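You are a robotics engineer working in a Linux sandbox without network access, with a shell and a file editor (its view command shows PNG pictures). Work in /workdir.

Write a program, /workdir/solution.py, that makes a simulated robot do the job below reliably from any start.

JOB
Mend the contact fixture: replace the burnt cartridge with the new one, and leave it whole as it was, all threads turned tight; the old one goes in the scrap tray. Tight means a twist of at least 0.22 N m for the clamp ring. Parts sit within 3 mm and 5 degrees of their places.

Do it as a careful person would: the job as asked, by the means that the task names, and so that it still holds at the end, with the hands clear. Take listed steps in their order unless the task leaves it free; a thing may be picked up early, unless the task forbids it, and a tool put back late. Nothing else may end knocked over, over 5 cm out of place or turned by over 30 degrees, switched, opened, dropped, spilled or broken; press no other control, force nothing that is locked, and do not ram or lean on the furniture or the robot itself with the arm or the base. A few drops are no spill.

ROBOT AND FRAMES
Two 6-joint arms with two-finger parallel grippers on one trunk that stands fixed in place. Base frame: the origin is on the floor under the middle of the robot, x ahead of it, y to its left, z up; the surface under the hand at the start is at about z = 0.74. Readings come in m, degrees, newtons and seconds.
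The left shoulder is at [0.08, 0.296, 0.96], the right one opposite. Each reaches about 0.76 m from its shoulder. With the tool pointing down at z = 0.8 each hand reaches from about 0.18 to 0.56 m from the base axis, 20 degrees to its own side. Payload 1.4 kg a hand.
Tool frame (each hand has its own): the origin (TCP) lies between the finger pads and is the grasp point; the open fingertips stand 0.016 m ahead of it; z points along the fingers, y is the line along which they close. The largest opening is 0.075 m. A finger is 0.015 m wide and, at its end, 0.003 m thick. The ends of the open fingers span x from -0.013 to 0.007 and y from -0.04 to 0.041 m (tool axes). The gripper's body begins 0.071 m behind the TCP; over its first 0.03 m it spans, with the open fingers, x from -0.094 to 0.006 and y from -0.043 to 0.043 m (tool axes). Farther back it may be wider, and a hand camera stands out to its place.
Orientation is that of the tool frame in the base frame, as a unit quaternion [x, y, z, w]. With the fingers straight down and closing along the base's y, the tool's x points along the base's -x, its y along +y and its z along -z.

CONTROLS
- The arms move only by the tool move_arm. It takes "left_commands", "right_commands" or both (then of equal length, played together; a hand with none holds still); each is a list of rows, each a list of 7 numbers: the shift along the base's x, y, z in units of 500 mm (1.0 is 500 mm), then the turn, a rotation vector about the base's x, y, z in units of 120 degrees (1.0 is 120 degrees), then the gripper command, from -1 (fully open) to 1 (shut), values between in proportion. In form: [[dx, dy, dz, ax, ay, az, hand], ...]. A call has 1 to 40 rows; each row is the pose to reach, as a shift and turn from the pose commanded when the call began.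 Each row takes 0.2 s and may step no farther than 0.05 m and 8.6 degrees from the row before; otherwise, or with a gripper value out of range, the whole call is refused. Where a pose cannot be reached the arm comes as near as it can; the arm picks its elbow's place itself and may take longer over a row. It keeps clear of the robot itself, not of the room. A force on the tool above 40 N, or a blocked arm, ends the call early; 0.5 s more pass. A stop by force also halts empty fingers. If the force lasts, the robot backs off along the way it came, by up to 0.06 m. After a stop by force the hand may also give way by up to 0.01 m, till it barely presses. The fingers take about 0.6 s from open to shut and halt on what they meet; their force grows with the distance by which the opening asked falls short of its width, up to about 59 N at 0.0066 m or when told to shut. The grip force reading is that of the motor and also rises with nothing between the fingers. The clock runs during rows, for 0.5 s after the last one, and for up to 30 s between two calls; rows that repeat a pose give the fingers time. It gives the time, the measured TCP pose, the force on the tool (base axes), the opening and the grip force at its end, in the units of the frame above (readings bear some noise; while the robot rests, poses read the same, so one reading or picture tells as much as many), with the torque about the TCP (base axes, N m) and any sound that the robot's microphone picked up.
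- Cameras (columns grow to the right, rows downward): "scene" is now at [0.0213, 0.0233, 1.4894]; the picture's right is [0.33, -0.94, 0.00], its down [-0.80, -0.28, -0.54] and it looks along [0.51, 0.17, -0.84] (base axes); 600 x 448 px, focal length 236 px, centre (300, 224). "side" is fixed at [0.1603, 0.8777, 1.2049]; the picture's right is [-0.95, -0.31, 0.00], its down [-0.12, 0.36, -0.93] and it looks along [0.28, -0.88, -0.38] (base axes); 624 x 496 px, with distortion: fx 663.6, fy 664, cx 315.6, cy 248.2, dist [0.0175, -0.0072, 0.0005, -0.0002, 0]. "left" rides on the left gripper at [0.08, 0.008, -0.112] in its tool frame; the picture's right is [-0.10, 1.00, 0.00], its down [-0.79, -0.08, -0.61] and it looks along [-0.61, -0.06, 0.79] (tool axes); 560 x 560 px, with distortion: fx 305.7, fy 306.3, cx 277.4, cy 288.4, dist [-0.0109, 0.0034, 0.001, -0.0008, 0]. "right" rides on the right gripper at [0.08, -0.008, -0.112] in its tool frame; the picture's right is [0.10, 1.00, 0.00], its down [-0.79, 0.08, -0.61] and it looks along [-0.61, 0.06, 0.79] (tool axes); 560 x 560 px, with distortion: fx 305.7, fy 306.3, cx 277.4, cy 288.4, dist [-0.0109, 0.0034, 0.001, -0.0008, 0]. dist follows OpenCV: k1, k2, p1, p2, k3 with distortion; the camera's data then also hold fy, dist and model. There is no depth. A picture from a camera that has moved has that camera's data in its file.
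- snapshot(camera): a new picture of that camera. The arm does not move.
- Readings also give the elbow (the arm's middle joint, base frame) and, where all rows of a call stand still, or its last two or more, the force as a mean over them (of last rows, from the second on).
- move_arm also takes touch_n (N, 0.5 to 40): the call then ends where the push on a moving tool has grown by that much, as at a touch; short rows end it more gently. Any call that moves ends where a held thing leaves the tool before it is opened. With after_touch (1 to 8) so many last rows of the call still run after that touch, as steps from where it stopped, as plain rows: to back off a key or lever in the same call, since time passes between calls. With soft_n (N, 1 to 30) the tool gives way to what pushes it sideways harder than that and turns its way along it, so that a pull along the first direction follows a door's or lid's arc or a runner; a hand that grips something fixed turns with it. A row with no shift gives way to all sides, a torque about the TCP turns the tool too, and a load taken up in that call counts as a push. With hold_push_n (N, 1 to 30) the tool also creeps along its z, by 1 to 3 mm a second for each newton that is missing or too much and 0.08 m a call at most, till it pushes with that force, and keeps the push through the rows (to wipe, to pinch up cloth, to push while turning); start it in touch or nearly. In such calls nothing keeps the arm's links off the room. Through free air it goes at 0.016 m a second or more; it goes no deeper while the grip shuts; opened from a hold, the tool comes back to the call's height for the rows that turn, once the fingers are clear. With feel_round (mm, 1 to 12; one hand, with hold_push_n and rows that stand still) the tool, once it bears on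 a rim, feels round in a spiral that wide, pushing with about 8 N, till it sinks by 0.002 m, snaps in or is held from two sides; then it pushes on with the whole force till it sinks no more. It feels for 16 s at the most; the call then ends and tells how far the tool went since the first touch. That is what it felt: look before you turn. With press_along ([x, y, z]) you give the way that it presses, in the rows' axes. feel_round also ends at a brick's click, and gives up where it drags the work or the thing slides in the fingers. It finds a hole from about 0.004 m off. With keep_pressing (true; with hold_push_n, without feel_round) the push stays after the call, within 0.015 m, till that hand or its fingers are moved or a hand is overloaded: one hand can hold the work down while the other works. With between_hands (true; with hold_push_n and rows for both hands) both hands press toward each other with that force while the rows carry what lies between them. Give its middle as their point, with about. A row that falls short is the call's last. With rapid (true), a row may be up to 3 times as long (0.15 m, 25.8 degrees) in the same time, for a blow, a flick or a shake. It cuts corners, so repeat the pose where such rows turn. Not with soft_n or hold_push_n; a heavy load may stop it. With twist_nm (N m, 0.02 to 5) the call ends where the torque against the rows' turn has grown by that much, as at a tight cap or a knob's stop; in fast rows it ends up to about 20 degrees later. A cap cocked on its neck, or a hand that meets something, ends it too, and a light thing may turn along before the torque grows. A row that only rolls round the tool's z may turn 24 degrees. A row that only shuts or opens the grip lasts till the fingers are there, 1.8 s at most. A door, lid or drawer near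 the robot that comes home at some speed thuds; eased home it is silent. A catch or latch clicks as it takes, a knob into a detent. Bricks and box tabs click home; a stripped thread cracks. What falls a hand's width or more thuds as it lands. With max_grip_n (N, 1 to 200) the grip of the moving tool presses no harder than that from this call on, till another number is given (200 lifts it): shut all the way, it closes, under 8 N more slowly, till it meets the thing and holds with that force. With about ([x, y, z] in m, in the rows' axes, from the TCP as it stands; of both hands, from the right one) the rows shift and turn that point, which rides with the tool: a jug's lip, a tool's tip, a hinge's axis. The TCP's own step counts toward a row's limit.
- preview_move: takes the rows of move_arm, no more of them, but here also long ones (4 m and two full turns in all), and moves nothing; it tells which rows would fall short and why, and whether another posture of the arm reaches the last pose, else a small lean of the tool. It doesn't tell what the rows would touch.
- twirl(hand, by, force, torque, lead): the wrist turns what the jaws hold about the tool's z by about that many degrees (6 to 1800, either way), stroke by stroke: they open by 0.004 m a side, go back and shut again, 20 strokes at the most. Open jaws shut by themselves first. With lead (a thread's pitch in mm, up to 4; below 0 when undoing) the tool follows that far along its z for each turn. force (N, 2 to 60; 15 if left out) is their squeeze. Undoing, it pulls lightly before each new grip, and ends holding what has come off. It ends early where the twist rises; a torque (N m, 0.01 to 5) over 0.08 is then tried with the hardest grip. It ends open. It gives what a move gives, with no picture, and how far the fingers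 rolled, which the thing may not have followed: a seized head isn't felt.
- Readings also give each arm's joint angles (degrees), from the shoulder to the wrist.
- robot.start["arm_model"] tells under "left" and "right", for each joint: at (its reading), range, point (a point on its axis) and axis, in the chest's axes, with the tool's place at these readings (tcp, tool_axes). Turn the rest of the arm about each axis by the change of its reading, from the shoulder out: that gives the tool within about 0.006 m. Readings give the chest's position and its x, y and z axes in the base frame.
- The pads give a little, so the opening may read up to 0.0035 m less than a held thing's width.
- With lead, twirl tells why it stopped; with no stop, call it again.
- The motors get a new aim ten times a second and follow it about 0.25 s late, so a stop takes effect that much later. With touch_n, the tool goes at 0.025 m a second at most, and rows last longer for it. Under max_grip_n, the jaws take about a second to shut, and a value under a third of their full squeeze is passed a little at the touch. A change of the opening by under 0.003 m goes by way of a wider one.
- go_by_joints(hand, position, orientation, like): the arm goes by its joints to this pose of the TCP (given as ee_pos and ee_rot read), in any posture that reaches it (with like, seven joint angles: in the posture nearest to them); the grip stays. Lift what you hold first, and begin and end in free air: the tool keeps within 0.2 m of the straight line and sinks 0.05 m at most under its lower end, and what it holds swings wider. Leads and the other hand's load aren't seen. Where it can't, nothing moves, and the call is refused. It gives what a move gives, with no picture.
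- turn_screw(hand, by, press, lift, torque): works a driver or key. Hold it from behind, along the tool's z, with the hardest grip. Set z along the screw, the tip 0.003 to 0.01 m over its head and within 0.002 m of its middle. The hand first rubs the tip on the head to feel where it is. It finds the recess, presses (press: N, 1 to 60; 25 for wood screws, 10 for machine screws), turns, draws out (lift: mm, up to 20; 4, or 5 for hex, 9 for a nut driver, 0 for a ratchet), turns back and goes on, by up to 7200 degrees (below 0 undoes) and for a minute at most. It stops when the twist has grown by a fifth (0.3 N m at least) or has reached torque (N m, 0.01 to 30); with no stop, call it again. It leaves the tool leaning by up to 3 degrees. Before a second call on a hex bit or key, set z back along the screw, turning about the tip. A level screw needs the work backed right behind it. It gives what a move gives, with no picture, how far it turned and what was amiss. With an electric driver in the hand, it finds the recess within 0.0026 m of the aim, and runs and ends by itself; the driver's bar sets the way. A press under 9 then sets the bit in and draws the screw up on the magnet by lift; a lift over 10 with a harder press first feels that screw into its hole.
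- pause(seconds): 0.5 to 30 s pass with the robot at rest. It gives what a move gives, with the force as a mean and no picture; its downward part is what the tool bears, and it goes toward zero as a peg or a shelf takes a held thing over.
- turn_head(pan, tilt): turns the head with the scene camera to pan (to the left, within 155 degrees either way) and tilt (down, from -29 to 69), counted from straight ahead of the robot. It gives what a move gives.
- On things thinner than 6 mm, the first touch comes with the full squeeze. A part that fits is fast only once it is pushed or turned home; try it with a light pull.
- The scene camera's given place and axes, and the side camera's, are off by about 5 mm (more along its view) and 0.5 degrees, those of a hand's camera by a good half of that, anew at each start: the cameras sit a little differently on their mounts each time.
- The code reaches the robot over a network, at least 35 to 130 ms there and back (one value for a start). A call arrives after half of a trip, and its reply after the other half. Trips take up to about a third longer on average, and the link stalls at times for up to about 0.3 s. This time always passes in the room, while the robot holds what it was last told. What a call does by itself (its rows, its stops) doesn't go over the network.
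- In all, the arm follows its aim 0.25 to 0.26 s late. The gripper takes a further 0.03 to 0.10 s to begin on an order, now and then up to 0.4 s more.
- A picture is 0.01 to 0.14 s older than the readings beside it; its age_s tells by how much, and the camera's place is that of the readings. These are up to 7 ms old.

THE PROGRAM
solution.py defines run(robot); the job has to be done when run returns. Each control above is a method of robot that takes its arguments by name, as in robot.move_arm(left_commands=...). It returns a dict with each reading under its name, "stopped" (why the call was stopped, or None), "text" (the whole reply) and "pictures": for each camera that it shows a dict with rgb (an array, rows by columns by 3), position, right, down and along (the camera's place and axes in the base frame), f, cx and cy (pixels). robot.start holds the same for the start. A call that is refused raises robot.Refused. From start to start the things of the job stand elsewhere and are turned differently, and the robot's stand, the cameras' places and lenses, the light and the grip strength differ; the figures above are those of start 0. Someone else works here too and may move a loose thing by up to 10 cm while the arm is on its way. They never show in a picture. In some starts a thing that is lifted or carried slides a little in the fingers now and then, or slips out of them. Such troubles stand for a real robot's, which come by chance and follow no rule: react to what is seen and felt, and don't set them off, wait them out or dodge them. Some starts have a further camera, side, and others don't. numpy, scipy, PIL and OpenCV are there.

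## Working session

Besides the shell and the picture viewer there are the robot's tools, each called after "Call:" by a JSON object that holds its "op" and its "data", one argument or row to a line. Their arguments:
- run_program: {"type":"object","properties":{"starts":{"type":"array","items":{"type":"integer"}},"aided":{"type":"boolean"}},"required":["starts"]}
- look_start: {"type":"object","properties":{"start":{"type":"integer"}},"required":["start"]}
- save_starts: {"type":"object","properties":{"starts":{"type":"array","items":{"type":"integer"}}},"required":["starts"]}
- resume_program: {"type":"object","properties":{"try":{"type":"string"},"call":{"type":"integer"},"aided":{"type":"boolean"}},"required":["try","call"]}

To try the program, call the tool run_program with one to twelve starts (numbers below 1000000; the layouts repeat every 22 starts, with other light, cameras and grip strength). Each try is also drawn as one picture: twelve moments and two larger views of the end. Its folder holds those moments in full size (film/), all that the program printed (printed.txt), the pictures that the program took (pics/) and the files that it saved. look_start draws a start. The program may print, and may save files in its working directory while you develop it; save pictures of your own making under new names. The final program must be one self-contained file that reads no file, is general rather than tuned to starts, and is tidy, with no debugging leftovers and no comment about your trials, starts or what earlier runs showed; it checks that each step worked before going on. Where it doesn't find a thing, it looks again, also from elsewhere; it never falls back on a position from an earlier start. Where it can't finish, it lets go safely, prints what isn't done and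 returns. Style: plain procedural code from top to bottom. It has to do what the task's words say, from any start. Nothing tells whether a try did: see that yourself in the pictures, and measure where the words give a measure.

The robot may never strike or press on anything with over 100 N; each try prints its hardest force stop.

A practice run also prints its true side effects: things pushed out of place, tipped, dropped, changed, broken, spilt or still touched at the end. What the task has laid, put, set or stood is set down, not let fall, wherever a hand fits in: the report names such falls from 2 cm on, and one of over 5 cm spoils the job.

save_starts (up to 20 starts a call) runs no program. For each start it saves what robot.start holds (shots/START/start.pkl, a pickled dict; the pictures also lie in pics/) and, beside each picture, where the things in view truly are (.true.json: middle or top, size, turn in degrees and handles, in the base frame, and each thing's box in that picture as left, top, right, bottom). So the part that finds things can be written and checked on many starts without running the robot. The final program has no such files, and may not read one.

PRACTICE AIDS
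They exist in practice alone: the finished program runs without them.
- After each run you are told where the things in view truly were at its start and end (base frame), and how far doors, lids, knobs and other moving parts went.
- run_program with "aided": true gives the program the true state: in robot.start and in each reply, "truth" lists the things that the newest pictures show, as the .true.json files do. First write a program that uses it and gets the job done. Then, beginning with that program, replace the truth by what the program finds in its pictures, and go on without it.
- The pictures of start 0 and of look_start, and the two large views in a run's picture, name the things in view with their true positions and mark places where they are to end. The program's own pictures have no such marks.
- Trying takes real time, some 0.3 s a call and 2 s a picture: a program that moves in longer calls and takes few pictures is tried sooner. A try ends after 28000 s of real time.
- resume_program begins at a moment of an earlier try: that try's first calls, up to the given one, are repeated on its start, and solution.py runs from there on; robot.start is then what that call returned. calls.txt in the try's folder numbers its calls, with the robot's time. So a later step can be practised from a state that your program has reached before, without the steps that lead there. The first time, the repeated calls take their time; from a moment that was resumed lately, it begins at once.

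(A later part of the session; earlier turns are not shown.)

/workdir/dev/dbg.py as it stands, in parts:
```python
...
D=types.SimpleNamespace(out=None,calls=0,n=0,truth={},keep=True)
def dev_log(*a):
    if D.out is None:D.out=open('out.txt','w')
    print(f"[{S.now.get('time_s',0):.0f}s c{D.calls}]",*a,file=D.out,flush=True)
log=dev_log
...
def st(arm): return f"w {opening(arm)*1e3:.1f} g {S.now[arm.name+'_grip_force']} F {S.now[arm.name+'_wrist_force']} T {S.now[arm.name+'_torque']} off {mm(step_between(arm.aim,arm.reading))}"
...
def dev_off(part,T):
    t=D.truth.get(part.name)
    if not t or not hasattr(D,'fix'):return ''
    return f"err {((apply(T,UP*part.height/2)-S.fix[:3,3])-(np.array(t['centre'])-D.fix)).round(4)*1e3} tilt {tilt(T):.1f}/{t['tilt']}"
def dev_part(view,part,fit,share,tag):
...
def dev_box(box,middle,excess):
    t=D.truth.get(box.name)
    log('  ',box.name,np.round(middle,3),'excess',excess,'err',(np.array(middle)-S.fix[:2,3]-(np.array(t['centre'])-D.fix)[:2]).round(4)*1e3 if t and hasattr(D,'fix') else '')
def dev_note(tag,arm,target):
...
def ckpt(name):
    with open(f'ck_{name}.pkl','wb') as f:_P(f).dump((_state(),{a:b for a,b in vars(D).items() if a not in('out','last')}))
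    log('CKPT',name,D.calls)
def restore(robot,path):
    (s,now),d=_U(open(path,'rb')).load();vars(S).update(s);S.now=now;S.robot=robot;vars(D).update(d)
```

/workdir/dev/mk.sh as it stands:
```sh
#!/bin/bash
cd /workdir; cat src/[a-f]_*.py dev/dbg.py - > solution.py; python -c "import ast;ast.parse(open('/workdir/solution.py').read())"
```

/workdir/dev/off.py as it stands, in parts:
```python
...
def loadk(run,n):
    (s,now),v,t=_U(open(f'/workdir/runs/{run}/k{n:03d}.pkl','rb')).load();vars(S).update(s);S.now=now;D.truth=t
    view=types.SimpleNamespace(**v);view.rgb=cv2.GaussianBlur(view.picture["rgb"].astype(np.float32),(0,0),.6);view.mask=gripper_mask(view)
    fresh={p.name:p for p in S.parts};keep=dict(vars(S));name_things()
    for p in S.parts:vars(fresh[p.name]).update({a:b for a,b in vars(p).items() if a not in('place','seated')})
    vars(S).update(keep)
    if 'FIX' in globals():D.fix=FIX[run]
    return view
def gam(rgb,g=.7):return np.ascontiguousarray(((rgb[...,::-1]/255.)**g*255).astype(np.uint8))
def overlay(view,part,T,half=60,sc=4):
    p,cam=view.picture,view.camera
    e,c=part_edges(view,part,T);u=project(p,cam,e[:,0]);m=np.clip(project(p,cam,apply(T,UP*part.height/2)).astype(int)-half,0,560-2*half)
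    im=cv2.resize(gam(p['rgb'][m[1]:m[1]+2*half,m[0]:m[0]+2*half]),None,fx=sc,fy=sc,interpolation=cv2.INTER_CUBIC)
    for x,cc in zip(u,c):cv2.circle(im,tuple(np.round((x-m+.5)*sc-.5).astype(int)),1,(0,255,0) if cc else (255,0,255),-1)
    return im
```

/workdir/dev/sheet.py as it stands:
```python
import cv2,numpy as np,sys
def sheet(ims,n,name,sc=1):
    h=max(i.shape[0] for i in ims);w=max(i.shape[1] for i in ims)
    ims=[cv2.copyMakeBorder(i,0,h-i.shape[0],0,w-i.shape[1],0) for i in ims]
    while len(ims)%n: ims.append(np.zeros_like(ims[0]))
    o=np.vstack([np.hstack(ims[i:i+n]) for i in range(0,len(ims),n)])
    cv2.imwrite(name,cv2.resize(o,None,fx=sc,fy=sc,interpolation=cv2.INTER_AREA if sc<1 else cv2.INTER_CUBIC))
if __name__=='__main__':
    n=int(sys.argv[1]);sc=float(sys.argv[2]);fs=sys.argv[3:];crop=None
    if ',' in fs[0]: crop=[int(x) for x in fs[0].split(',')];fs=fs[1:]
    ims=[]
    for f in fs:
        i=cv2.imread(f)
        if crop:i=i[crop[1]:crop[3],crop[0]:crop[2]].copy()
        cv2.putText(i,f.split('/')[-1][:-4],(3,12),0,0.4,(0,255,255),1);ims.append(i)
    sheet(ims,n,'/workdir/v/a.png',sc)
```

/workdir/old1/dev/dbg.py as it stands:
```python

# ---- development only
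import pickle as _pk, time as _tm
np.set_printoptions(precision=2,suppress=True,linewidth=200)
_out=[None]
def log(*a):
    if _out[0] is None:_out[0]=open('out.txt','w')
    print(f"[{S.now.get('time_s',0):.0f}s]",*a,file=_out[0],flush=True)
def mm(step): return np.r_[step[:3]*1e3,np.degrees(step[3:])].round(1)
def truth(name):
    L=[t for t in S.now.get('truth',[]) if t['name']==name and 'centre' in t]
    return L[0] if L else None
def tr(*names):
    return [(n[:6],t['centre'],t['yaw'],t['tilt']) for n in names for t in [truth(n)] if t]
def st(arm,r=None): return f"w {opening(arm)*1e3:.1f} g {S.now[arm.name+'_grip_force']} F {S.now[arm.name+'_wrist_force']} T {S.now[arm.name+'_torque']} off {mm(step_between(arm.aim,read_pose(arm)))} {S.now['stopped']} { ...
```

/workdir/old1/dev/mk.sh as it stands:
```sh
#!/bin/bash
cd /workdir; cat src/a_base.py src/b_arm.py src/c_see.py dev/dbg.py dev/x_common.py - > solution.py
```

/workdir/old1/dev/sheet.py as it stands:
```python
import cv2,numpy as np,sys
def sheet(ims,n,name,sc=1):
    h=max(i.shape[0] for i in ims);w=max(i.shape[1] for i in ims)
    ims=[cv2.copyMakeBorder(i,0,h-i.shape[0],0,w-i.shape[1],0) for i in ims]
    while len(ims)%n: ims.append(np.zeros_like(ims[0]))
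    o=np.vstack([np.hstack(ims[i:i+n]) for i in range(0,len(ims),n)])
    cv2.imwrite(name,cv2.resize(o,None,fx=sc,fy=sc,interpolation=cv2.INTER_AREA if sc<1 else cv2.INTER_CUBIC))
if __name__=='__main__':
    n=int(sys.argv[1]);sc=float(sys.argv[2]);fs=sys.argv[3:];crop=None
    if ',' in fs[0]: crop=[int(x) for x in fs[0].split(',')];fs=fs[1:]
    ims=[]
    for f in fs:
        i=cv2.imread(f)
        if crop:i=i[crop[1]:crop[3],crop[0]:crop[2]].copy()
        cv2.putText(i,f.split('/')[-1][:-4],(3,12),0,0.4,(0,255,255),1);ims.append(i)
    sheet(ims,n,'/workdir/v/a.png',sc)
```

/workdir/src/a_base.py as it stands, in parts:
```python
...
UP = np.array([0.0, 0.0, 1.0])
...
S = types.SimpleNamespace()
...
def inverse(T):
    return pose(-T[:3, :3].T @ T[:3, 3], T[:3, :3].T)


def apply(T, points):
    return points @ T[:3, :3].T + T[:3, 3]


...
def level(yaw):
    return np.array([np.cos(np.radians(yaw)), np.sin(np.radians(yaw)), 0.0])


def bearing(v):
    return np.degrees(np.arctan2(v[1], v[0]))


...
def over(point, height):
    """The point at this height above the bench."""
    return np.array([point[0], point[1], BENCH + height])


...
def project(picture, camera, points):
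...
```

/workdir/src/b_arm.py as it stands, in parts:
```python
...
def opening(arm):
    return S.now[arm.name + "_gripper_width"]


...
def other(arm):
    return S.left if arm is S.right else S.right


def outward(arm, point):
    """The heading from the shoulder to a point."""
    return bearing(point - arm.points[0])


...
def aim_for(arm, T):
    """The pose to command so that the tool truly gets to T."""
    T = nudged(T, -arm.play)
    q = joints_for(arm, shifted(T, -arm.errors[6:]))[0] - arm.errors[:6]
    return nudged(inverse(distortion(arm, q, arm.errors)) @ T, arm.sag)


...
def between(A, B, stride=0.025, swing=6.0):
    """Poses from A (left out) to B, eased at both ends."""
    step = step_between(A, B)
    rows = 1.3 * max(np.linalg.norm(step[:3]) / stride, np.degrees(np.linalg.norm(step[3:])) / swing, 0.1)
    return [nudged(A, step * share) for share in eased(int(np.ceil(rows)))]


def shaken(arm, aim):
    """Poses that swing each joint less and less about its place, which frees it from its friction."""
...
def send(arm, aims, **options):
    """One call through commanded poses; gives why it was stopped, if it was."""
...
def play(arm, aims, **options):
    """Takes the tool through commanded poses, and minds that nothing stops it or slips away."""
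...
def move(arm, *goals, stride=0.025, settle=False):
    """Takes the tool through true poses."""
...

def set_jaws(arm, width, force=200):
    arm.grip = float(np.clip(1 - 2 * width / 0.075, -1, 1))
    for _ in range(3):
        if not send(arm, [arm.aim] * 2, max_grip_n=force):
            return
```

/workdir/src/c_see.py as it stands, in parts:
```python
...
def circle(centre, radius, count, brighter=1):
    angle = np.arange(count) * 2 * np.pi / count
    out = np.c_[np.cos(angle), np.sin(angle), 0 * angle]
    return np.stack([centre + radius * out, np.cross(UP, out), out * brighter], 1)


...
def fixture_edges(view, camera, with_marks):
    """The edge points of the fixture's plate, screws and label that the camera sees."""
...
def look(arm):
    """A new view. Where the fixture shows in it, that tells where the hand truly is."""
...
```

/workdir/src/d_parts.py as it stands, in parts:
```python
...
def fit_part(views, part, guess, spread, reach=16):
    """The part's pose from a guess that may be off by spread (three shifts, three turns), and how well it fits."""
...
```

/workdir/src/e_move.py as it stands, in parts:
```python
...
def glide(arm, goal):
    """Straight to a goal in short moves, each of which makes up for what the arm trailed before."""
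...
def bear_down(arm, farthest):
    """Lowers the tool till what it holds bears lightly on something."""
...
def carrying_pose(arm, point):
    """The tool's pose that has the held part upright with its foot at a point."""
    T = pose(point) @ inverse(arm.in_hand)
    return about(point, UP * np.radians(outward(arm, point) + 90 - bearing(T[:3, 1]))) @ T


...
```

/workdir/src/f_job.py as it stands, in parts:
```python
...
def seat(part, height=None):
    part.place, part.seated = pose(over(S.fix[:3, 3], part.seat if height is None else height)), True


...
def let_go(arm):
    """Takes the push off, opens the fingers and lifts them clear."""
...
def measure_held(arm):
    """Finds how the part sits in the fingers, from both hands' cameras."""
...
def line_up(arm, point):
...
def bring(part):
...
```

```bash
cd /workdir; cut -c1-190 runs/012_start2/out.txt
```

```text
[241s c131] grip old left 0 27
[250s c135] look left k22 145 0.95 [ 1.4  1.5 -1.5 -0.2 -0.1  0.2]
[254s c138] look left k23 142 0.99 [-0.7 -0.7 -0.1 -0.   0.1 -0.2]
[254s c138]    reach [-1.1  0.1 -0.2  0.   0.2 -0.1] w 44.0 g 0.1 F [-2.4, 1.7, -0.2] T [-0.01, -0.03, -0.03] off [-0.4  0.8 -0.   0.1  0.1  0.1]
[257s c139] gripped burnt cartridge w 14.9 g 22.6 F [0.1, -0.5, 0.8] T [-0.01, 0.03, 0.03] off [0.2 0.5 1.1 0.  0.2 0.1]
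[257s c140] look left k24 142 0.99 [ 0.3  0.3 -0.2  0.  -0.   0.1]
[258s c141]    glide [ 0.1  0.4 -5.   0.2  0.2  0. ] w 14.9 g 22.1 F [-0.6, 0.0, -1.0] T [-0.04, -0.04, 0.02] off [-0.   0.9 -5.4  0.3  0.2  0.2]
[260s c142]    glide [ 0.2  0.1 -3.1  0.2  0.3  0. ] w 14.9 g 21.9 F [-0.8, -0.7, -1.5] T [0.0, -0.06, 0.01] off [ 0.1  0.9 -6.5  0.4  0.4  0.2]
[261s c143]    glide [-1.9  1.3 -1.4  0.4  0.5 -0.1] w 14.9 g 22.3 F [0.2, -0.2, -0.2] T [0.01, 0.01, -0.03] off [-1.9  2.1 -6.8  0.7  0.8  0.1]
[261s c144] look left k25 142 0.99 [ 0.3  0.5 -0.5  0.   0.   0.1]
[266s c146] look left k26 47 0.94 [-1.2 -2.   3.4 -0.4 -0.1 -0.1]
[266s c146]    scrap tray [0.502 0.167] excess [0.014 0.01 ] err [12.   0.4]
[274s c153]    down [ 5.2 -0.4 -3.5 -0.2 -1.3  0.1] w 14.9 g 22.3 F [-1.8, 0.2, 5.2] T [0.02, 0.1, -0.01] off [ 4.9  0.4 10.6 -0.1 -1.2  0.2]
[278s c157] look left k27 47 0.94 [-0.7 -0.9  2.6 -0.3 -0.1  0. ]
[278s c157] CKPT old 157
[278s c157] grip new cartridge right 0 22
[286s c161] look right k28 136 0.99 [-0.1 -1.4 -0.2 -0.1  0.  -0.1]
[286s c161]    spot new cartridge 0.69 [-92.7 -38.3  -0.1] err [-0.7  2.8  0.4] tilt 0.1/0 chg [ 0.  -0.2 -0.  -0.   0.1 -0. ]
[291s c164] look right k29 94 0.93 [ 0.3  1.2  0.3 -0.1  0.   0.2]
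[291s c164]    spot new cartridge 0.67 [-92.3 -37.8  -0.2] err [-0.3  3.2  0.3] tilt 0.2/0 chg [ 0.4  0.4 -0.1  0.1  0.1  0. ]
[291s c164]    reach [ 0.1 -0.1 -0.8 -0.   0.   0.2] w 43.5 g 0.0 F [0.3, 0.7, -0.3] T [0.03, 0.02, -0.02] off [ 0.3 -0.8 -1.2  0.1 -0.  -0. ]
[294s c165] gripped new cartridge w 14.9 g 21.3 F [-0.2, 0.5, 0.2] T [0.01, -0.02, 0.0] off [ 0.2 -0.1 -0.6  0.3 -0.1  0.1]
[304s c169] look right k30 133 0.87 [-1.4 -0.6  0.4  0.1  0.2 -0.2]
[304s c170] look left k31 140 0.95 [-0.6  0.9  1.3 -0.2 -0.2  0. ]
[304s c170]    held new cartridge 0.87 [-1.4 -2.2 57.4] err [ 0.8 -1.3 -0.1] tilt 0.4/0 chg [ 0.2  0.4  0.1  0.3 -0.1 -0. ]
[308s c172] look right k32 141 0.92 [-0.2  0.4 -0.2  0.   0.1  0.1]
[308s c172]    line [-2.9  1.3 -2.1 -0.4  0.5  0.1] w 14.7 g 21.6 F [2.7, 1.5, -0.5] T [-0.1, 0.06, 0.02] off [-2.4 -0.5 -2.5 -0.4  0.4 -0. ]
[311s c174] look right k33 139 0.91 [ 0.2 -0.3  0.2 -0.  -0.  -0.1]
[311s c174]    line [ 0.6  0.4  1.5  0.1 -0.1  0.1] w 14.7 g 21.3 F [-2.6, -2.3, -2.0] T [-0.01, -0.02, 0.01] off [-0.7 -0.3 -0.2 -0.1  0.2  0.1]
[311s c175] look right k34 139 0.91 [-0.1 -0.1 -0.1  0.  -0.  -0. ]
[311s c176] look left k35 142 0.97 [-0.3  0.   0.2  0.  -0.   0. ]
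[311s c176]    held new cartridge 0.85 [ 0.6  0.3 59.9] err [ 0.6 -0.8  0.4] tilt 0.4/0 chg [-0.  -0.1  0.3  0.2 -0.1  0. ]
[311s c176] CKPT new 176
```

```bash
cd /workdir; python - <<'E'
s=open('src/b_arm.py').read()
i=s.index('def set_jaws')
s=s[:i]+'''def set_jaws(arm, width, force=200):
    """Opens or shuts the fingers, and waits till they are there or press on something."""
    arm.grip = float(np.clip(1 - 2 * width / 0.075, -1, 1))
    for _ in range(5):
        stopped = send(arm, [arm.aim] * 2, max_grip_n=force)
        pressing = opening(arm) > width and S.now[arm.name + "_grip_force"] > 0.7 * min(force, 45)
        dev_log("  jaws", st(arm)) if not (pressing or abs(opening(arm) - width) < 0.004) else None  #D
        if not stopped and (pressing or abs(opening(arm) - width) < 0.004):
            return
'''
open('src/b_arm.py','w').write(s)
s=open('dev/dbg.py').read()
s=s.replace("(apply(T,UP*part.height/2)-S.fix[:3,3])-","apply(inverse(S.fix)@T,UP*part.height/2)-").replace("(np.array(middle)-S.fix[:2,3]-","(apply(inverse(S.fix),over(middle,0))[:2]-")
s+='''def dev_true(*parts):
    return ' '.join(f"{p.name[:5]} foot {((np.array(t['centre'])-D.fix-UP*p.height/2)*1e3).round(1)} tilt {t['tilt']} yaw {t['yaw']}" for p in parts for t in [D.truth.get(p.name)] if t)
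def dev_foot(part): return (apply(inverse(S.fix),part.place[:3,3])*1e3).round(1)
'''
open('dev/dbg.py','w').write(s)
E
dev/mk.sh <<'E'
def trial(arm,part,mouth,offs,hover):
    c=S.fix[:3,3];h=outward(arm,c)
    for r,t in offs:
        p=c+level(h)*r/1e3+level(h+90)*t/1e3
        line_up(arm,over(p,hover))
        A=aim_for(arm,carrying_pose(arm,over(p,mouth-.007)))
        play(arm,between(arm.aim,A,.004));log('== off',r,t,'plain',dev_foot(part),st(arm))
        play(arm,shaken(arm,A));look(arm);log('== shaken',dev_foot(part),dev_true(part),st(arm))
        glide(arm,carrying_pose(arm,over(part.place[:3,3],hover)))
def run(robot):
    restore(robot,'/workdir/runs/012_start2/ck_new.pkl');arm=S.right;c=S.fix[:3,3]
    try:
        trial(arm,S.new,.05,[(0,0),(2,0),(-2,0),(0,2),(0,-3),(3.5,0),(-3.5,0)],.056)
        measure_held(arm)
        line_up(arm,over(c,.056));move(arm,carrying_pose(arm,over(c,.043)),stride=.004,settle=True);log(dev_foot(S.new))
        bear_down(arm,.02);look(arm);log('== seated',dev_foot(S.new),dev_true(S.new),st(arm))
        let_go(arm);seat(S.new);look(arm);look(other(arm));log('== free',dev_true(S.new));ckpt('newin')
        bring(S.barrel);ckpt('barrel')
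    except Trouble as e:
        log('TROUBLE',e);print(e)
E
```

```text
(no output)
```

Call:
{"op": "resume_program", "data": {
  "try": "runs/012_start2",
  "call": 176,
  "aided": true
}}

```text
start 2: the program ran to its end; ended at 476 s after 106 calls; force stops 0; side effects: contact barrel is still touched; picture: runs/013_start2/film.png
truly, at the start (base frame, m): new cartridge middle [0.388, -0.041, 0.76], turned -151.0 degrees; guide barrel middle [0.48, 0.0, 0.814], turned -90.0 degrees; clamp ring middle [0.48, 0.0, 0.79], turned -90.0 degrees; scrap tray top [0.49, 0.2, 0.744], turned -90.0 degrees; scrap tray middle [0.49, 0.2, 0.754], turned -90.0 degrees; spares holder middle [0.49, -0.18, 0.749], turned -90.0 degrees
truly, at the end (base frame, m): new cartridge middle [0.48, 0.0, 0.794], turned -156.0 degrees; guide barrel middle [0.48, 0.0, 0.846], turned -90.0 degrees; clamp ring middle [0.393, 0.06, 0.749], turned -136.0 degrees; burnt cartridge middle [0.502, 0.198, 0.764], turned -68.0 degrees; scrap tray top [0.49, 0.2, 0.744], turned -90.0 degrees; spares holder middle [0.49, -0.18, 0.749], turned -90.0 degrees; scrap tray middle [0.49, 0.2, 0.754], turned -90.0 degrees; leaflet middle [0.855, -0.013, 0.873], turned -88.0 degrees
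```

```bash
cd /workdir; cut -c1-220 runs/013_start2/out.txt | grep -v -e glide -e '] look' 
```

```text
[315s c178]    line [-0.2  0.2 -3.2 -0.2  0.1  0.1] w 14.7 g 20.9 F [-0.8, -0.1, -0.3] T [0.01, 0.02, -0.03] off [-1.1 -0.8 -3.7 -0.3  0.2  0.1]
[317s c179] == off 0 0 plain [ 0.9  0.7 49.4] w 14.7 g 20.6 F [-1.6, -1.4, 1.1] T [-0.01, 0.0, -0.01] off [-0.4  0.   4.1  0.1 -0.1  0. ]
[320s c181] == shaken [ 0.7 -1.  43. ] new c foot [ 0.   0.  41.5] tilt 1 yaw -155.0 w 14.7 g 20.8 F [1.4, 0.4, 0.2] T [-0.01, 0.02, -0.03] off [-0.4 -0.7 -2.5 -0.1  0.4  0.2]
[325s c185]    line [ 1.   1.  -0.1 -0.1  0.  -0.1] w 14.7 g 20.6 F [3.6, 2.2, -0.7] T [-0.03, 0.04, -0.01] off [-0.5  0.7 -2.1 -0.2  0.3 -0. ]
[329s c187]    line [ 0.2  0.   1.9  0.  -0.   0.1] w 14.7 g 20.5 F [0.7, 0.2, 0.6] T [-0.02, 0.02, -0.01] off [-0.5 -0.2 -0.2 -0.1  0.1  0.1]
[331s c188] == off 2 0 plain [ 1.6  0.2 50. ] w 14.7 g 20.3 F [3.6, 2.7, 3.1] T [-0.06, 0.05, -0.05] off [-0.5 -0.7  6.4 -0.   0.2  0.1]
[334s c190] == shaken [ 0.6 -1.2 39.9] new c foot [ 0.   0.  38.5] tilt 1 yaw -156.0 w 14.7 g 20.5 F [-1.2, -0.7, 0.1] T [0.01, 0.0, 0.01] off [-1.7 -1.  -3.7 -0.3  0.3  0.1]
[340s c195]    line [-0.9  0.4 -2.3 -0.2  0.2  0. ] w 14.7 g 20.9 F [0.7, 0.1, 0.1] T [-0.02, 0.0, -0.02] off [-0.9 -0.1 -2.8 -0.2  0.4  0.1]
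[343s c197]    line [-1.2 -1.6 -2.2 -0.2  0.2 -0.2] w 14.7 g 20.7 F [1.0, 0.6, -0.2] T [-0.02, 0.01, 0.01] off [-1.4 -1.9 -4.4 -0.3  0.5 -0.1]
[347s c199]    line [-0.4 -1.  -0.4 -0.1 -0.   0. ] w 14.7 g 20.5 F [-1.5, 0.1, -0.2] T [-0.03, -0.03, 0.02] off [-2.2 -1.2 -3.4 -0.2  0.4  0.1]
[350s c201]    line [ 0.9  2.1  2.  -0.1 -0.1 -0.1] w 14.7 g 20.2 F [0.2, -0.4, 0.1] T [0.01, 0.02, 0.03] off [-0.6  0.5 -0.5 -0.2  0.2  0. ]
[353s c203]    line [ 0.1 -1.9 -0.6 -0.1  0.3  0.1] w 14.7 g 20.5 F [-3.2, -1.7, -0.5] T [0.04, -0.02, 0.02] off [-1.1 -1.2 -2.  -0.2  0.4  0.1]
[355s c204] == off -2 0 plain [ 0.7 -0.7 46.9] w 14.7 g 20.7 F [1.9, 1.3, 0.3] T [-0.05, 0.08, 0.03] off [ 1.2 -0.4  2.2  0.3  0.2  0.3]
[358s c206] == shaken [ 0.8 -0.7 43.8] new c foot [ 0.   1.  42.5] tilt 1 yaw -156.0 w 14.7 g 20.3 F [0.3, 0.5, -1.0] T [-0.01, 0.01, -0.01] off [ 0.9  0.3 -0.9  0.1 -0.2 -0.1]
[364s c210]    line [-0.3 -0.3 -1.1 -0.3  0.1 -0.1] w 14.7 g 20.4 F [0.6, -0.2, 0.3] T [-0.02, 0.02, -0.02] off [-1.3 -1.5 -2.6 -0.3  0.4  0. ]
[366s c211] == off 0 2 plain [ 0.5  3.  50.8] w 14.7 g 20.2 F [-0.7, -1.3, 1.6] T [0.0, 0.03, 0.0] off [ 0.1  0.1  5.7  0.  -0.1 -0.1]
[369s c213] == shaken [ 4.3  3.5 51.2] new c foot [ 3.   4.  50.5] tilt 1 yaw -156.0 w 14.7 g 20.7 F [5.0, 2.8, 0.4] T [-0.04, 0.05, -0.01] off [ 2.8  1.   6.   0.6 -0.9  0. ]
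[374s c216]    line [-1.5  0.4 -2.5 -0.3  0.4  0. ] w 14.7 g 21.0 F [-0.6, -0.2, -1.2] T [0.01, -0.01, 0.01] off [-2.  -1.4 -4.6 -0.4  0.7  0. ]
[377s c218]    line [ 1.1 -0.4  0.8 -0.  -0.2 -0.2] w 14.7 g 20.9 F [-0.2, -0.2, -0.5] T [0.01, 0.01, -0.01] off [-0.5 -1.5 -2.9 -0.3  0.4 -0.1]
[380s c220]    line [ 0.  -0.2  0.3 -0.2  0.   0.1] w 14.7 g 20.7 F [0.9, 0.2, -0.4] T [-0.03, 0.04, 0.01] off [-0.9 -1.3 -2.5 -0.3  0.4 -0. ]
[382s c221] == off 0 -3 plain [ 3.4 -1.5 51. ] w 14.7 g 20.8 F [1.1, 0.8, 3.2] T [-0.03, 0.03, -0.02] off [ 0.3 -0.2  5.5  0.3 -0.   0. ]
[385s c223] == shaken [ 4.9 -0.5 51.2] new c foot [ 4.   1.  49.5] tilt 1 yaw -156.0 w 14.7 g 20.6 F [3.4, 2.4, 2.9] T [-0.03, 0.04, 0.02] off [ 1.8  0.4  5.6  0.1 -0.5  0.1]
[390s c226]    line [ 0.4  0.7 -0.1 -0.   0.1 -0.2] w 14.7 g 20.1 F [-4.9, -2.9, -1.5] T [0.02, -0.06, -0.01] off [-1.1 -0.2 -2.7 -0.1  0.5 -0.1]
[392s c227] == off 3.5 0 plain [ 4.8  3.6 51.1] w 14.7 g 21.1 F [-0.8, 0.4, 4.4] T [0.0, 0.07, -0.01] off [ 0.9  0.3  5.5  0.4  0.  -0.3]
[395s c229] == shaken [ 8.9  6.  51.2] new c foot [ 8.   7.  50.5] tilt 1 yaw -156.0 w 14.7 g 20.7 F [1.1, -0.1, 2.6] T [-0.04, 0.02, -0.05] off [ 3.9  2.8  5.6  0.7 -0.8  0.2]
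[400s c232]    line [-1.2  0.5 -0.3 -0.1  0.1  0.2] w 14.7 g 20.8 F [-0.3, -0.7, -0.3] T [0.0, 0.01, 0.0] off [-0.8 -1.2 -2.8 -0.2  0.4 -0. ]
[403s c234]    line [-0.8  0.3 -1.1 -0.1  0.1 -0. ] w 14.7 g 21.1 F [4.5, 2.7, 0.1] T [-0.06, 0.05, -0.01] off [-1.7 -0.6 -3.5 -0.2  0.5 -0.1]
[407s c236]    line [ 0.1  0.6 -1.5 -0.3  0.   0.3] w 14.7 g 21.0 F [0.7, -0.2, -1.2] T [-0.01, 0.0, -0.05] off [-0.7 -1.3 -3.8 -0.2  0.4  0.1]
[408s c237] == off -3.5 0 plain [-0.7  0.5 49.4] w 14.7 g 20.6 F [0.0, 0.2, 1.3] T [-0.02, 0.02, -0.02] off [ 0.7  1.7  3.6  0.3 -0.3  0.1]
[411s c239] == shaken [ 0.1 -1.1 45.2] new c foot [-1.   0.  43.5] tilt 1 yaw -156.0 w 14.7 g 20.5 F [0.1, -1.3, -1.4] T [0.0, -0.01, 0.0] off [ 1.6  1.1 -1.   0.3 -0.2 -0. ]
[414s c243]    held new cartridge 0.79 [ 0.4 -0.6 55. ] err [ 0.4 -0.7 -0.5] tilt 0.3/1 chg [ 0.   0.3 -1.3  0.1 -0.2 -0. ]
[418s c245]    line [-0.1 -0.1  0.1 -0.2 -0.   0. ] w 14.7 g 20.6 F [0.7, 1.0, 0.8] T [0.02, -0.02, 0.03] off [-1.2 -0.6 -2.7 -0.3  0.3  0.1]
[422s c246] [ 0.6  0.9 44.7]
[427s c252] == seated [ 0.8 -0.4 34. ] new c foot [ 0.   1.  34.5] tilt 1 yaw -156.0 w 14.7 g 20.3 F [-1.3, -1.6, 3.0] T [0.01, 0.01, 0.0] off [-1.2  0.8  7.6 -0.   0.2  0.2]
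[432s c257] == free new c foot [ 0.   0.  33.5] tilt 0 yaw -156.0
[432s c257] CKPT newin 257
[432s c257] grip guide barrel right 0 22
[439s c261]    spot guide barrel 1.0 [-111.4 -141.5   -0.1] err [ 1.  -0.1 -0.1] tilt 0.4/0 chg [ 0.   0.2 -0.1  0.2 -0.3  0. ]
[439s c261]    spot guide barrel 0.26 [-45.8  80.3  -0. ] err [ 59.6 223.8  -0. ] tilt 0.2/0 chg [ 65.6 222.    0.   -0.1  -0.2  -0. ]
[439s c261]    spot guide barrel 0.08 [-31.3 105.9  -0. ] err [ 73.4 249.9  -0. ] tilt 0.1/0 chg [ 80.1 247.6   0.1  -0.   -0.1   0. ]
[444s c264]    spot guide barrel 1.0 [-111.8 -140.8   -0.7] err [ 0.7  0.6 -0.7] tilt 0.2/0 chg [-0.4  0.7 -0.6  0.1 -0.1 -0. ]
[444s c264]    spot guide barrel 0.36 [-128.9  -16.1   -2.9] err [-20.3 125.   -2.9] tilt 0.5/0 chg [-17.6 125.4  -2.8  -0.5   0.1   0. ]
[444s c264]    reach [ 0.  -1.4 -1.1 -0.1  0.1 -0.1] w 51.7 g 0.1 F [0.3, -0.9, 1.0] T [0.0, 0.01, -0.02] off [-0.4 -0.7 -1.7 -0.1  0.1 -0.1]
[447s c265] gripped guide barrel w 23.7 g 21.2 F [0.1, 0.3, -1.1] T [0.03, -0.02, 0.0] off [ 0.2  0.1 -1.5  0.1  0.1 -0.1]
[458s c270]    held guide barrel 0.93 [-3.1 -4.9 76.4] err [ 0.5 -0.7  0.4] tilt 1.3/2 chg [ 0.1  0.4 -0.2  0.1  0.1 -0. ]
[462s c272]    line [-2.3  0.3 -4.2 -0.6  0.6  0.1] w 23.7 g 21.4 F [3.1, 3.4, -0.9] T [-0.01, 0.06, 0.01] off [-2.9 -2.6 -8.7 -0.8  1.  -0. ]
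[466s c274]    line [-1.3 -0.3 -1.3 -0.3  0.4  0.1] w 23.7 g 20.8 F [-1.4, -2.3, -1.2] T [-0.05, 0.03, 0.01] off [-3.2 -2.6 -8.5 -0.8  1.   0.1]
[469s c276]    line [ 1.8  1.2  4.4  0.3  0.1 -0. ] w 23.7 g 21.5 F [3.2, 2.1, -1.5] T [-0.01, 0.05, 0.02] off [-2.1 -0.4 -2.9 -0.4  0.7  0.1]
[472s c278]    line [-0.9 -1.4 -0.9 -0.   0.2 -0.1] w 23.7 g 21.9 F [5.0, 4.3, -0.7] T [-0.06, 0.09, -0.01] off [-2.4 -2.8 -5.6 -0.5  0.9 -0.1]
[476s c280]    line [ 1.  -1.  -1.2 -0.3  0.1 -0.2] w 23.7 g 21.5 F [-2.7, -2.2, -1.8] T [0.04, -0.02, 0.01] off [-2.4 -2.3 -6.6 -0.7  0.8 -0. ]
[476s c282]    held guide barrel 0.96 [ 1.  -1.2 81.9] err [ 1.  -1.1 -0.1] tilt 0.3/1 chg [ 0.  -0.   0.   0.  -0.1  0. ]
[476s c282] CKPT barrel 282
```

```bash
cd /workdir
cat > /tmp/b.py <<'E'
exec(open('/workdir/dev/off.py').read())
for n in(3,4,5,6,7,8,9,10,11,12):
    v=loadk('011_start2',n);h=bearing(S.fix[:3,3]-v.camera[:3,3]);o=[]
    for part in(S.ring,S.barrel):
        T,sh=fit_part([v],part,part.place,[.004,.004,.0002,.003,.003,.003]);d=(T[:3,3]-part.place[:3,3])*1e3
        o+=[d@level(h),d@level(h+90),sh]
    print(n,v.arm.name,round(h),np.round(o,2))
ims=[]
for run,n in(('013_start2',D0) for D0 in sorted(int(f[-7:-4]) for f in glob.glob('/workdir/runs/013_start2/k*.pkl'))[-2:]):
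    v=loadk(run,n);ims.append(overlay(v,S.barrel,S.barrel.place,80,4));ims.append(overlay(v,S.new,S.new.place,50,6))
    print(n,v.arm.name)
sheet(ims,2,'/workdir/v/a.png')
E
python /tmp/b.py
```

```text
3 left -40 [-0.69 -0.13  0.65 -0.76 -0.15  0.72]
4 left -41 [-0.62 -0.05  0.53  0.03  0.05  0.86]
5 left -16 [-0.97  0.23  0.67  0.21 -0.09  0.98]
6 left -65 [-0.64  0.07  0.57  0.69 -0.28  0.8 ]
7 right 35 [-0.58 -0.03  0.67 -0.77 -0.08  0.84]
8 right 36 [-0.02 -0.1   0.62 -0.19 -0.18  1.  ]
9 right 80 [-0.78  0.32  0.83 -0.76  0.06  1.  ]
10 right -9 [ 0.08 -0.05  0.63 -0.14 -0.08  1.  ]
11 right -24 [-0.26 -0.11  0.53 -0.17 -0.1   1.  ]
12 right -24 [-0.4  -0.09  0.53 -0.17 -0.05  1.  ]
74 right
75 left
```

View /workdir/v/a.png

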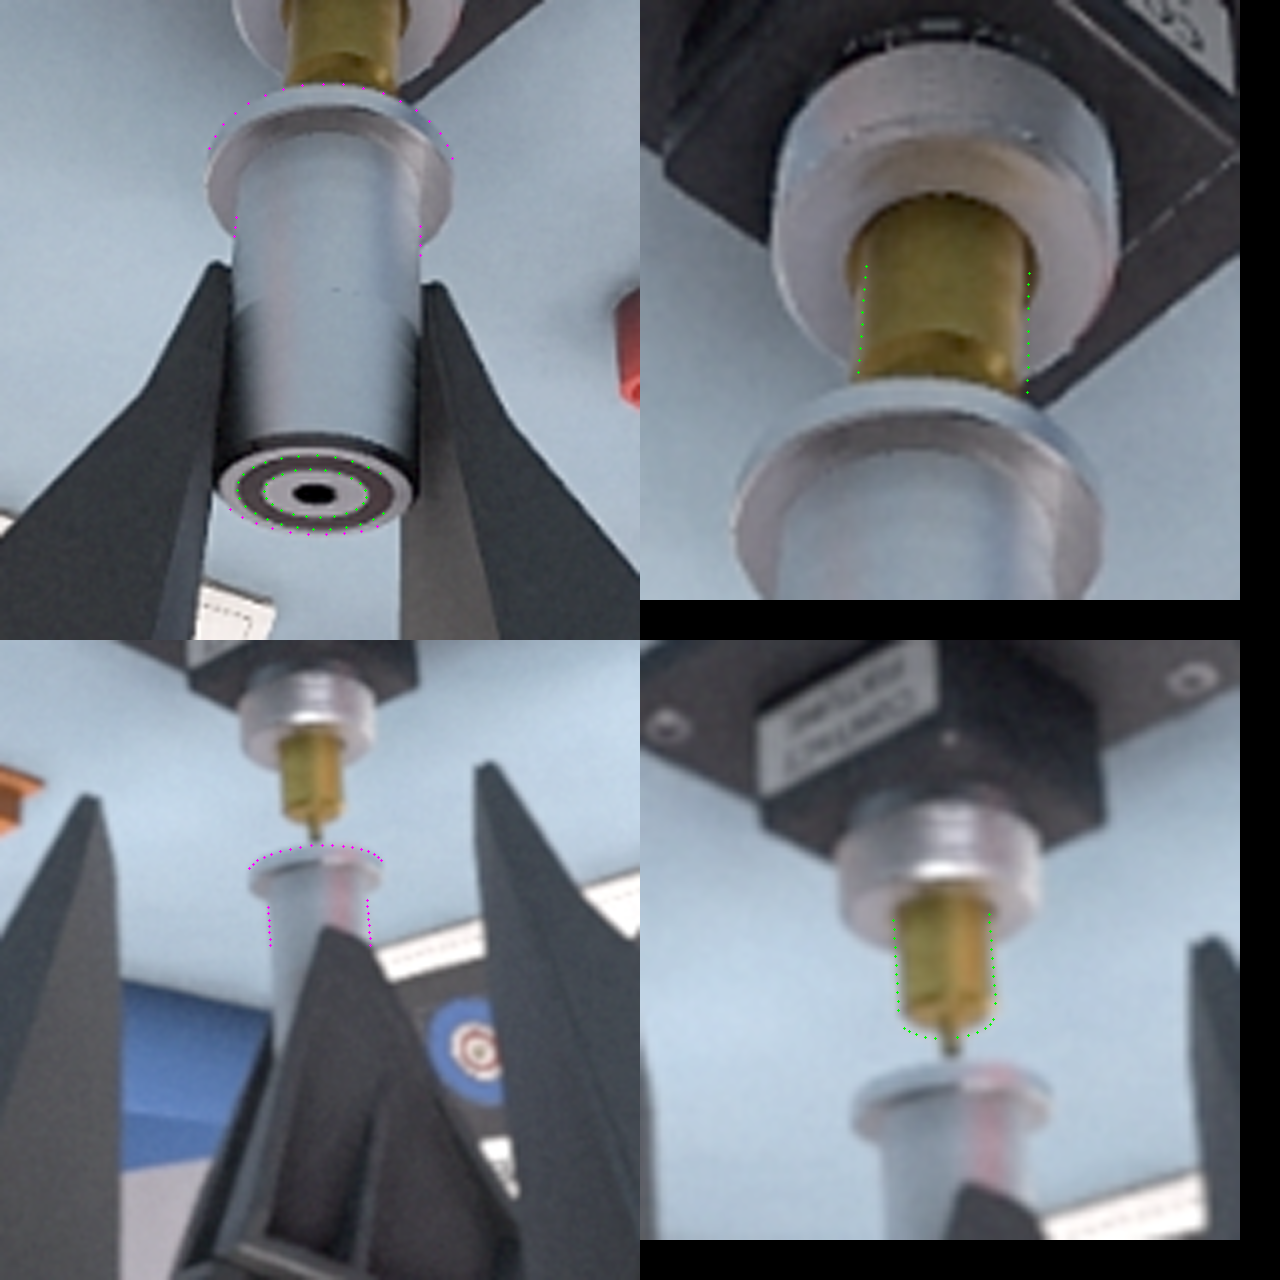

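```bash
cd /workdir; cat > /tmp/b.py <<'E'
exec(open('/workdir/dev/off.py').read())
ims=[]
for n,half,sc in((74,110,4),(75,73,6)):
    v=loadk('013_start2',n);p=v.picture
    m=np.clip(project(p,v.camera,over(S.fix[:3,3],.07)).astype(int)-half,0,560-2*half)
    im=cv2.resize(gam(p['rgb'][m[1]:m[1]+2*half,m[0]:m[0]+2*half]),None,fx=sc,fy=sc,interpolation=cv2.INTER_CUBIC)
    def dots(P,c):
        for x in project(p,v.camera,P):cv2.circle(im,tuple(np.round((x-m+.5)*sc-.5).astype(int)),1,c,-1)
    dots(fixture_edges(v,v.camera,True)[:,0],(0,255,255))
    dots(apply(S.fix,circle(UP*.05,.0165,60)[:,0]),(0,0,255))
    dots(apply(S.fix,np.arange(.05,.14,.002)[:,None]*UP),(0,0,255))
    dots(apply(S.barrel.place,np.arange(0,.049,.002)[:,None]*UP),(0,255,0))
    dots(apply(S.barrel.place,circle(0*UP,.0165,60)[:,0]),(0,255,0))
    print(dev_foot(S.barrel),D.truth['guide barrel'],D.truth['new cartridge'],bearing(S.fix[:3,0]))
    ims.append(im)
sheet(ims,2,'/workdir/v/a.png')
E
python /tmp/b.py
```

```text
[ 1.  -1.2 81.8] {'name': 'guide barrel', 'centre': [0.48, 0.0, 0.846], 'size': [0.033, 0.033, 0.048], 'yaw': -90.0, 'tilt': 1, 'foot_top_z': [0.822, 0.87]} {'name': 'new cartridge', 'centre': [0.48, 0.0, 0.794], 'size': [0.016, 0.016, 0.041], 'yaw': -156.0, 'tilt': 0, 'foot_top_z': [0.774, 0.815]} -1.8088374810791188
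[ 1.  -1.2 81.8] {'name': 'guide barrel', 'centre': [0.48, 0.0, 0.846], 'size': [0.033, 0.033, 0.048], 'yaw': -90.0, 'tilt': 1, 'foot_top_z': [0.822, 0.87]} {'name': 'new cartridge', 'centre': [0.48, 0.0, 0.794], 'size': [0.016, 0.016, 0.041], 'yaw': -156.0, 'tilt': 0, 'foot_top_z': [0.774, 0.815]} -1.8088374810791188
```

View /workdir/v/a.png

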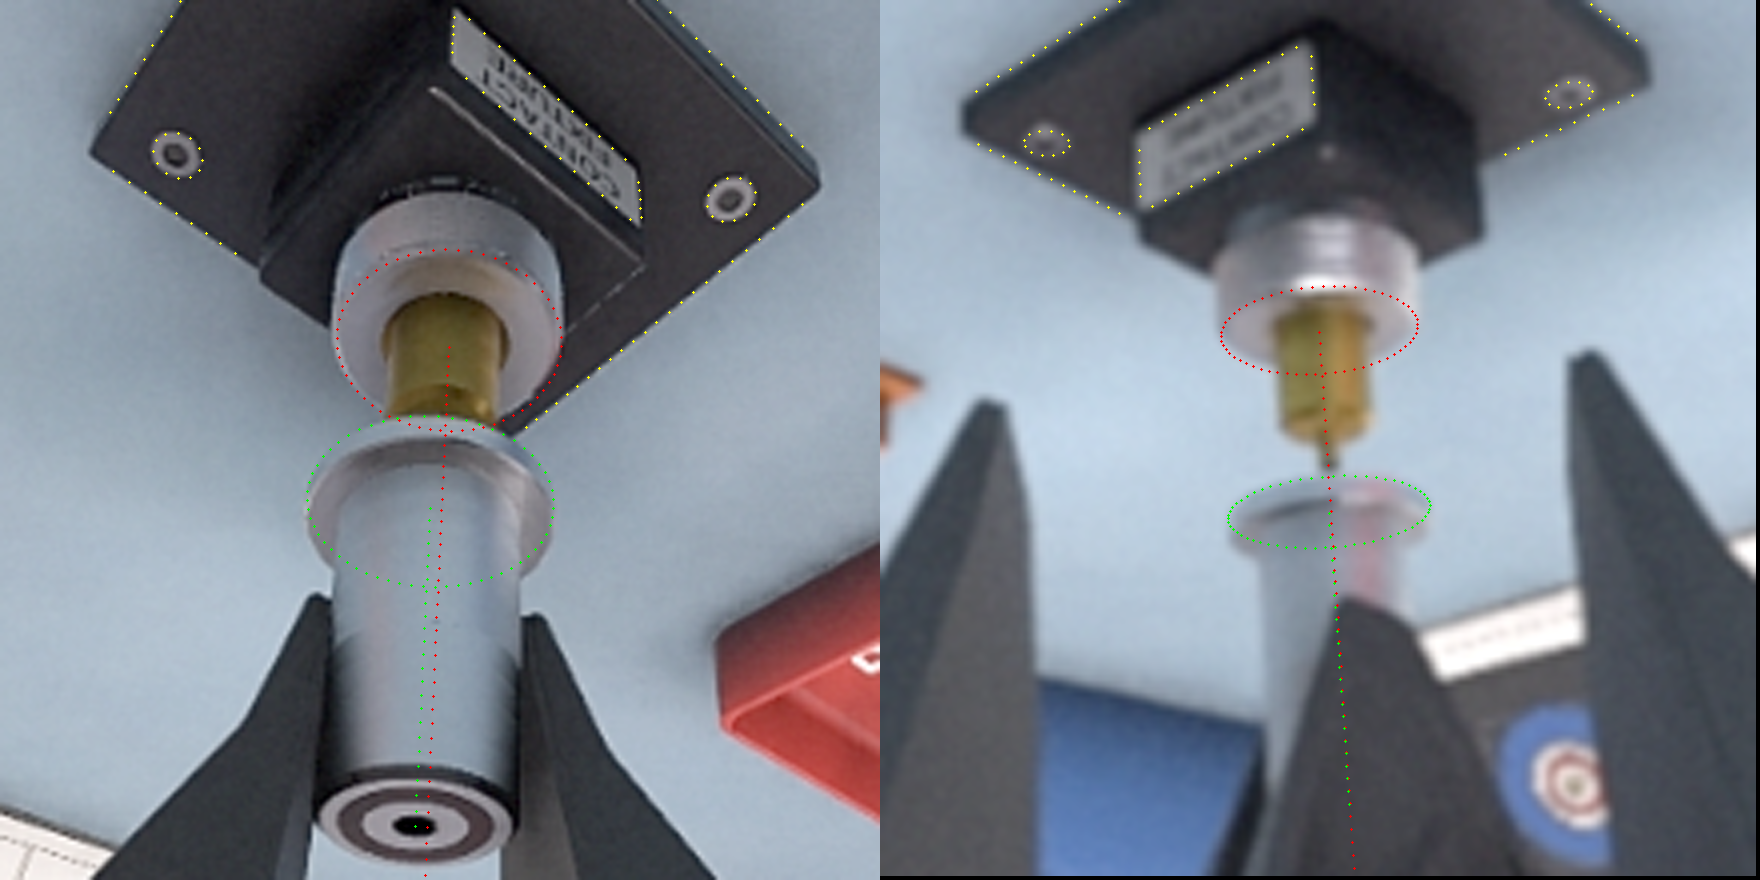

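```bash
cd /workdir; dev/mk.sh <<'E'
def trial(arm,part,mouth,offs,hover,feel=False):
    c=S.fix[:3,3];h=outward(arm,c)
    for r,t in offs:
        p=c+level(h)*r/1e3+level(h+90)*t/1e3
        move(arm,carrying_pose(arm,over(p,hover)),settle=True);move(arm,carrying_pose(arm,over(p,hover)),settle=True)
        A=aim_for(arm,carrying_pose(arm,over(p,mouth-(.002 if feel else .009))))
        log('== off',r,t,'hover',dev_foot(part))
        play(arm,between(arm.aim,A,.004));log('   plain',dev_foot(part),st(arm))
        if feel:
            send(arm,[arm.aim]*5,hold_push_n=4,feel_round=4,press_along=[0,0,-1]);log(D.last['text'][-400:].replace('\n',' | '));arm.aim=arm.reading
        else:play(arm,shaken(arm,A))
        look(arm);log('   after',dev_foot(part),dev_true(part,S.new),st(arm))
        glide(arm,carrying_pose(arm,over(c,hover)))
def run(robot):
    restore(robot,'/workdir/runs/013_start2/ck_barrel.pkl');arm=S.right;c=S.fix[:3,3]
    try:
        trial(arm,S.barrel,.068,[(0,0),(0,0),(1,0),(-1,0),(0,1),(0,-1),(2,0),(-2,0),(0,2),(0,-2)],.073)
        measure_held(arm)
        trial(arm,S.barrel,.068,[(3,0),(-3,0),(0,3)],.073,True)
        measure_held(arm)
    except Trouble as e:
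        log('TROUBLE',e);print(e)
E
```

```text
(no output)
```

Call:
{"op": "resume_program", "data": {
  "try": "runs/013_start2",
  "call": 282,
  "aided": true
}}

```text
start 2: the program ran to its end; ended at 699 s after 100 calls; force stops 0; side effects: contact barrel is still touched; picture: runs/014_start2/film.png
truly, at the start (base frame, m): new cartridge middle [0.388, -0.041, 0.76], turned -151.0 degrees; guide barrel middle [0.48, 0.0, 0.814], turned -90.0 degrees; clamp ring middle [0.48, 0.0, 0.79], turned -90.0 degrees; scrap tray top [0.49, 0.2, 0.744], turned -90.0 degrees; scrap tray middle [0.49, 0.2, 0.754], turned -90.0 degrees; spares holder middle [0.49, -0.18, 0.749], turned -90.0 degrees
truly, at the end (base frame, m): new cartridge middle [0.479, 0.001, 0.795], turned -158.0 degrees; guide barrel middle [0.478, 0.002, 0.829], turned -93.0 degrees; clamp ring middle [0.393, 0.06, 0.749], turned -136.0 degrees; burnt cartridge middle [0.502, 0.198, 0.764], turned -68.0 degrees; scrap tray top [0.49, 0.2, 0.744], turned -90.0 degrees; spares holder middle [0.49, -0.18, 0.749], turned -90.0 degrees; scrap tray middle [0.49, 0.2, 0.754], turned -90.0 degrees; leaflet middle [0.855, -0.013, 0.873], turned -88.0 degrees
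```

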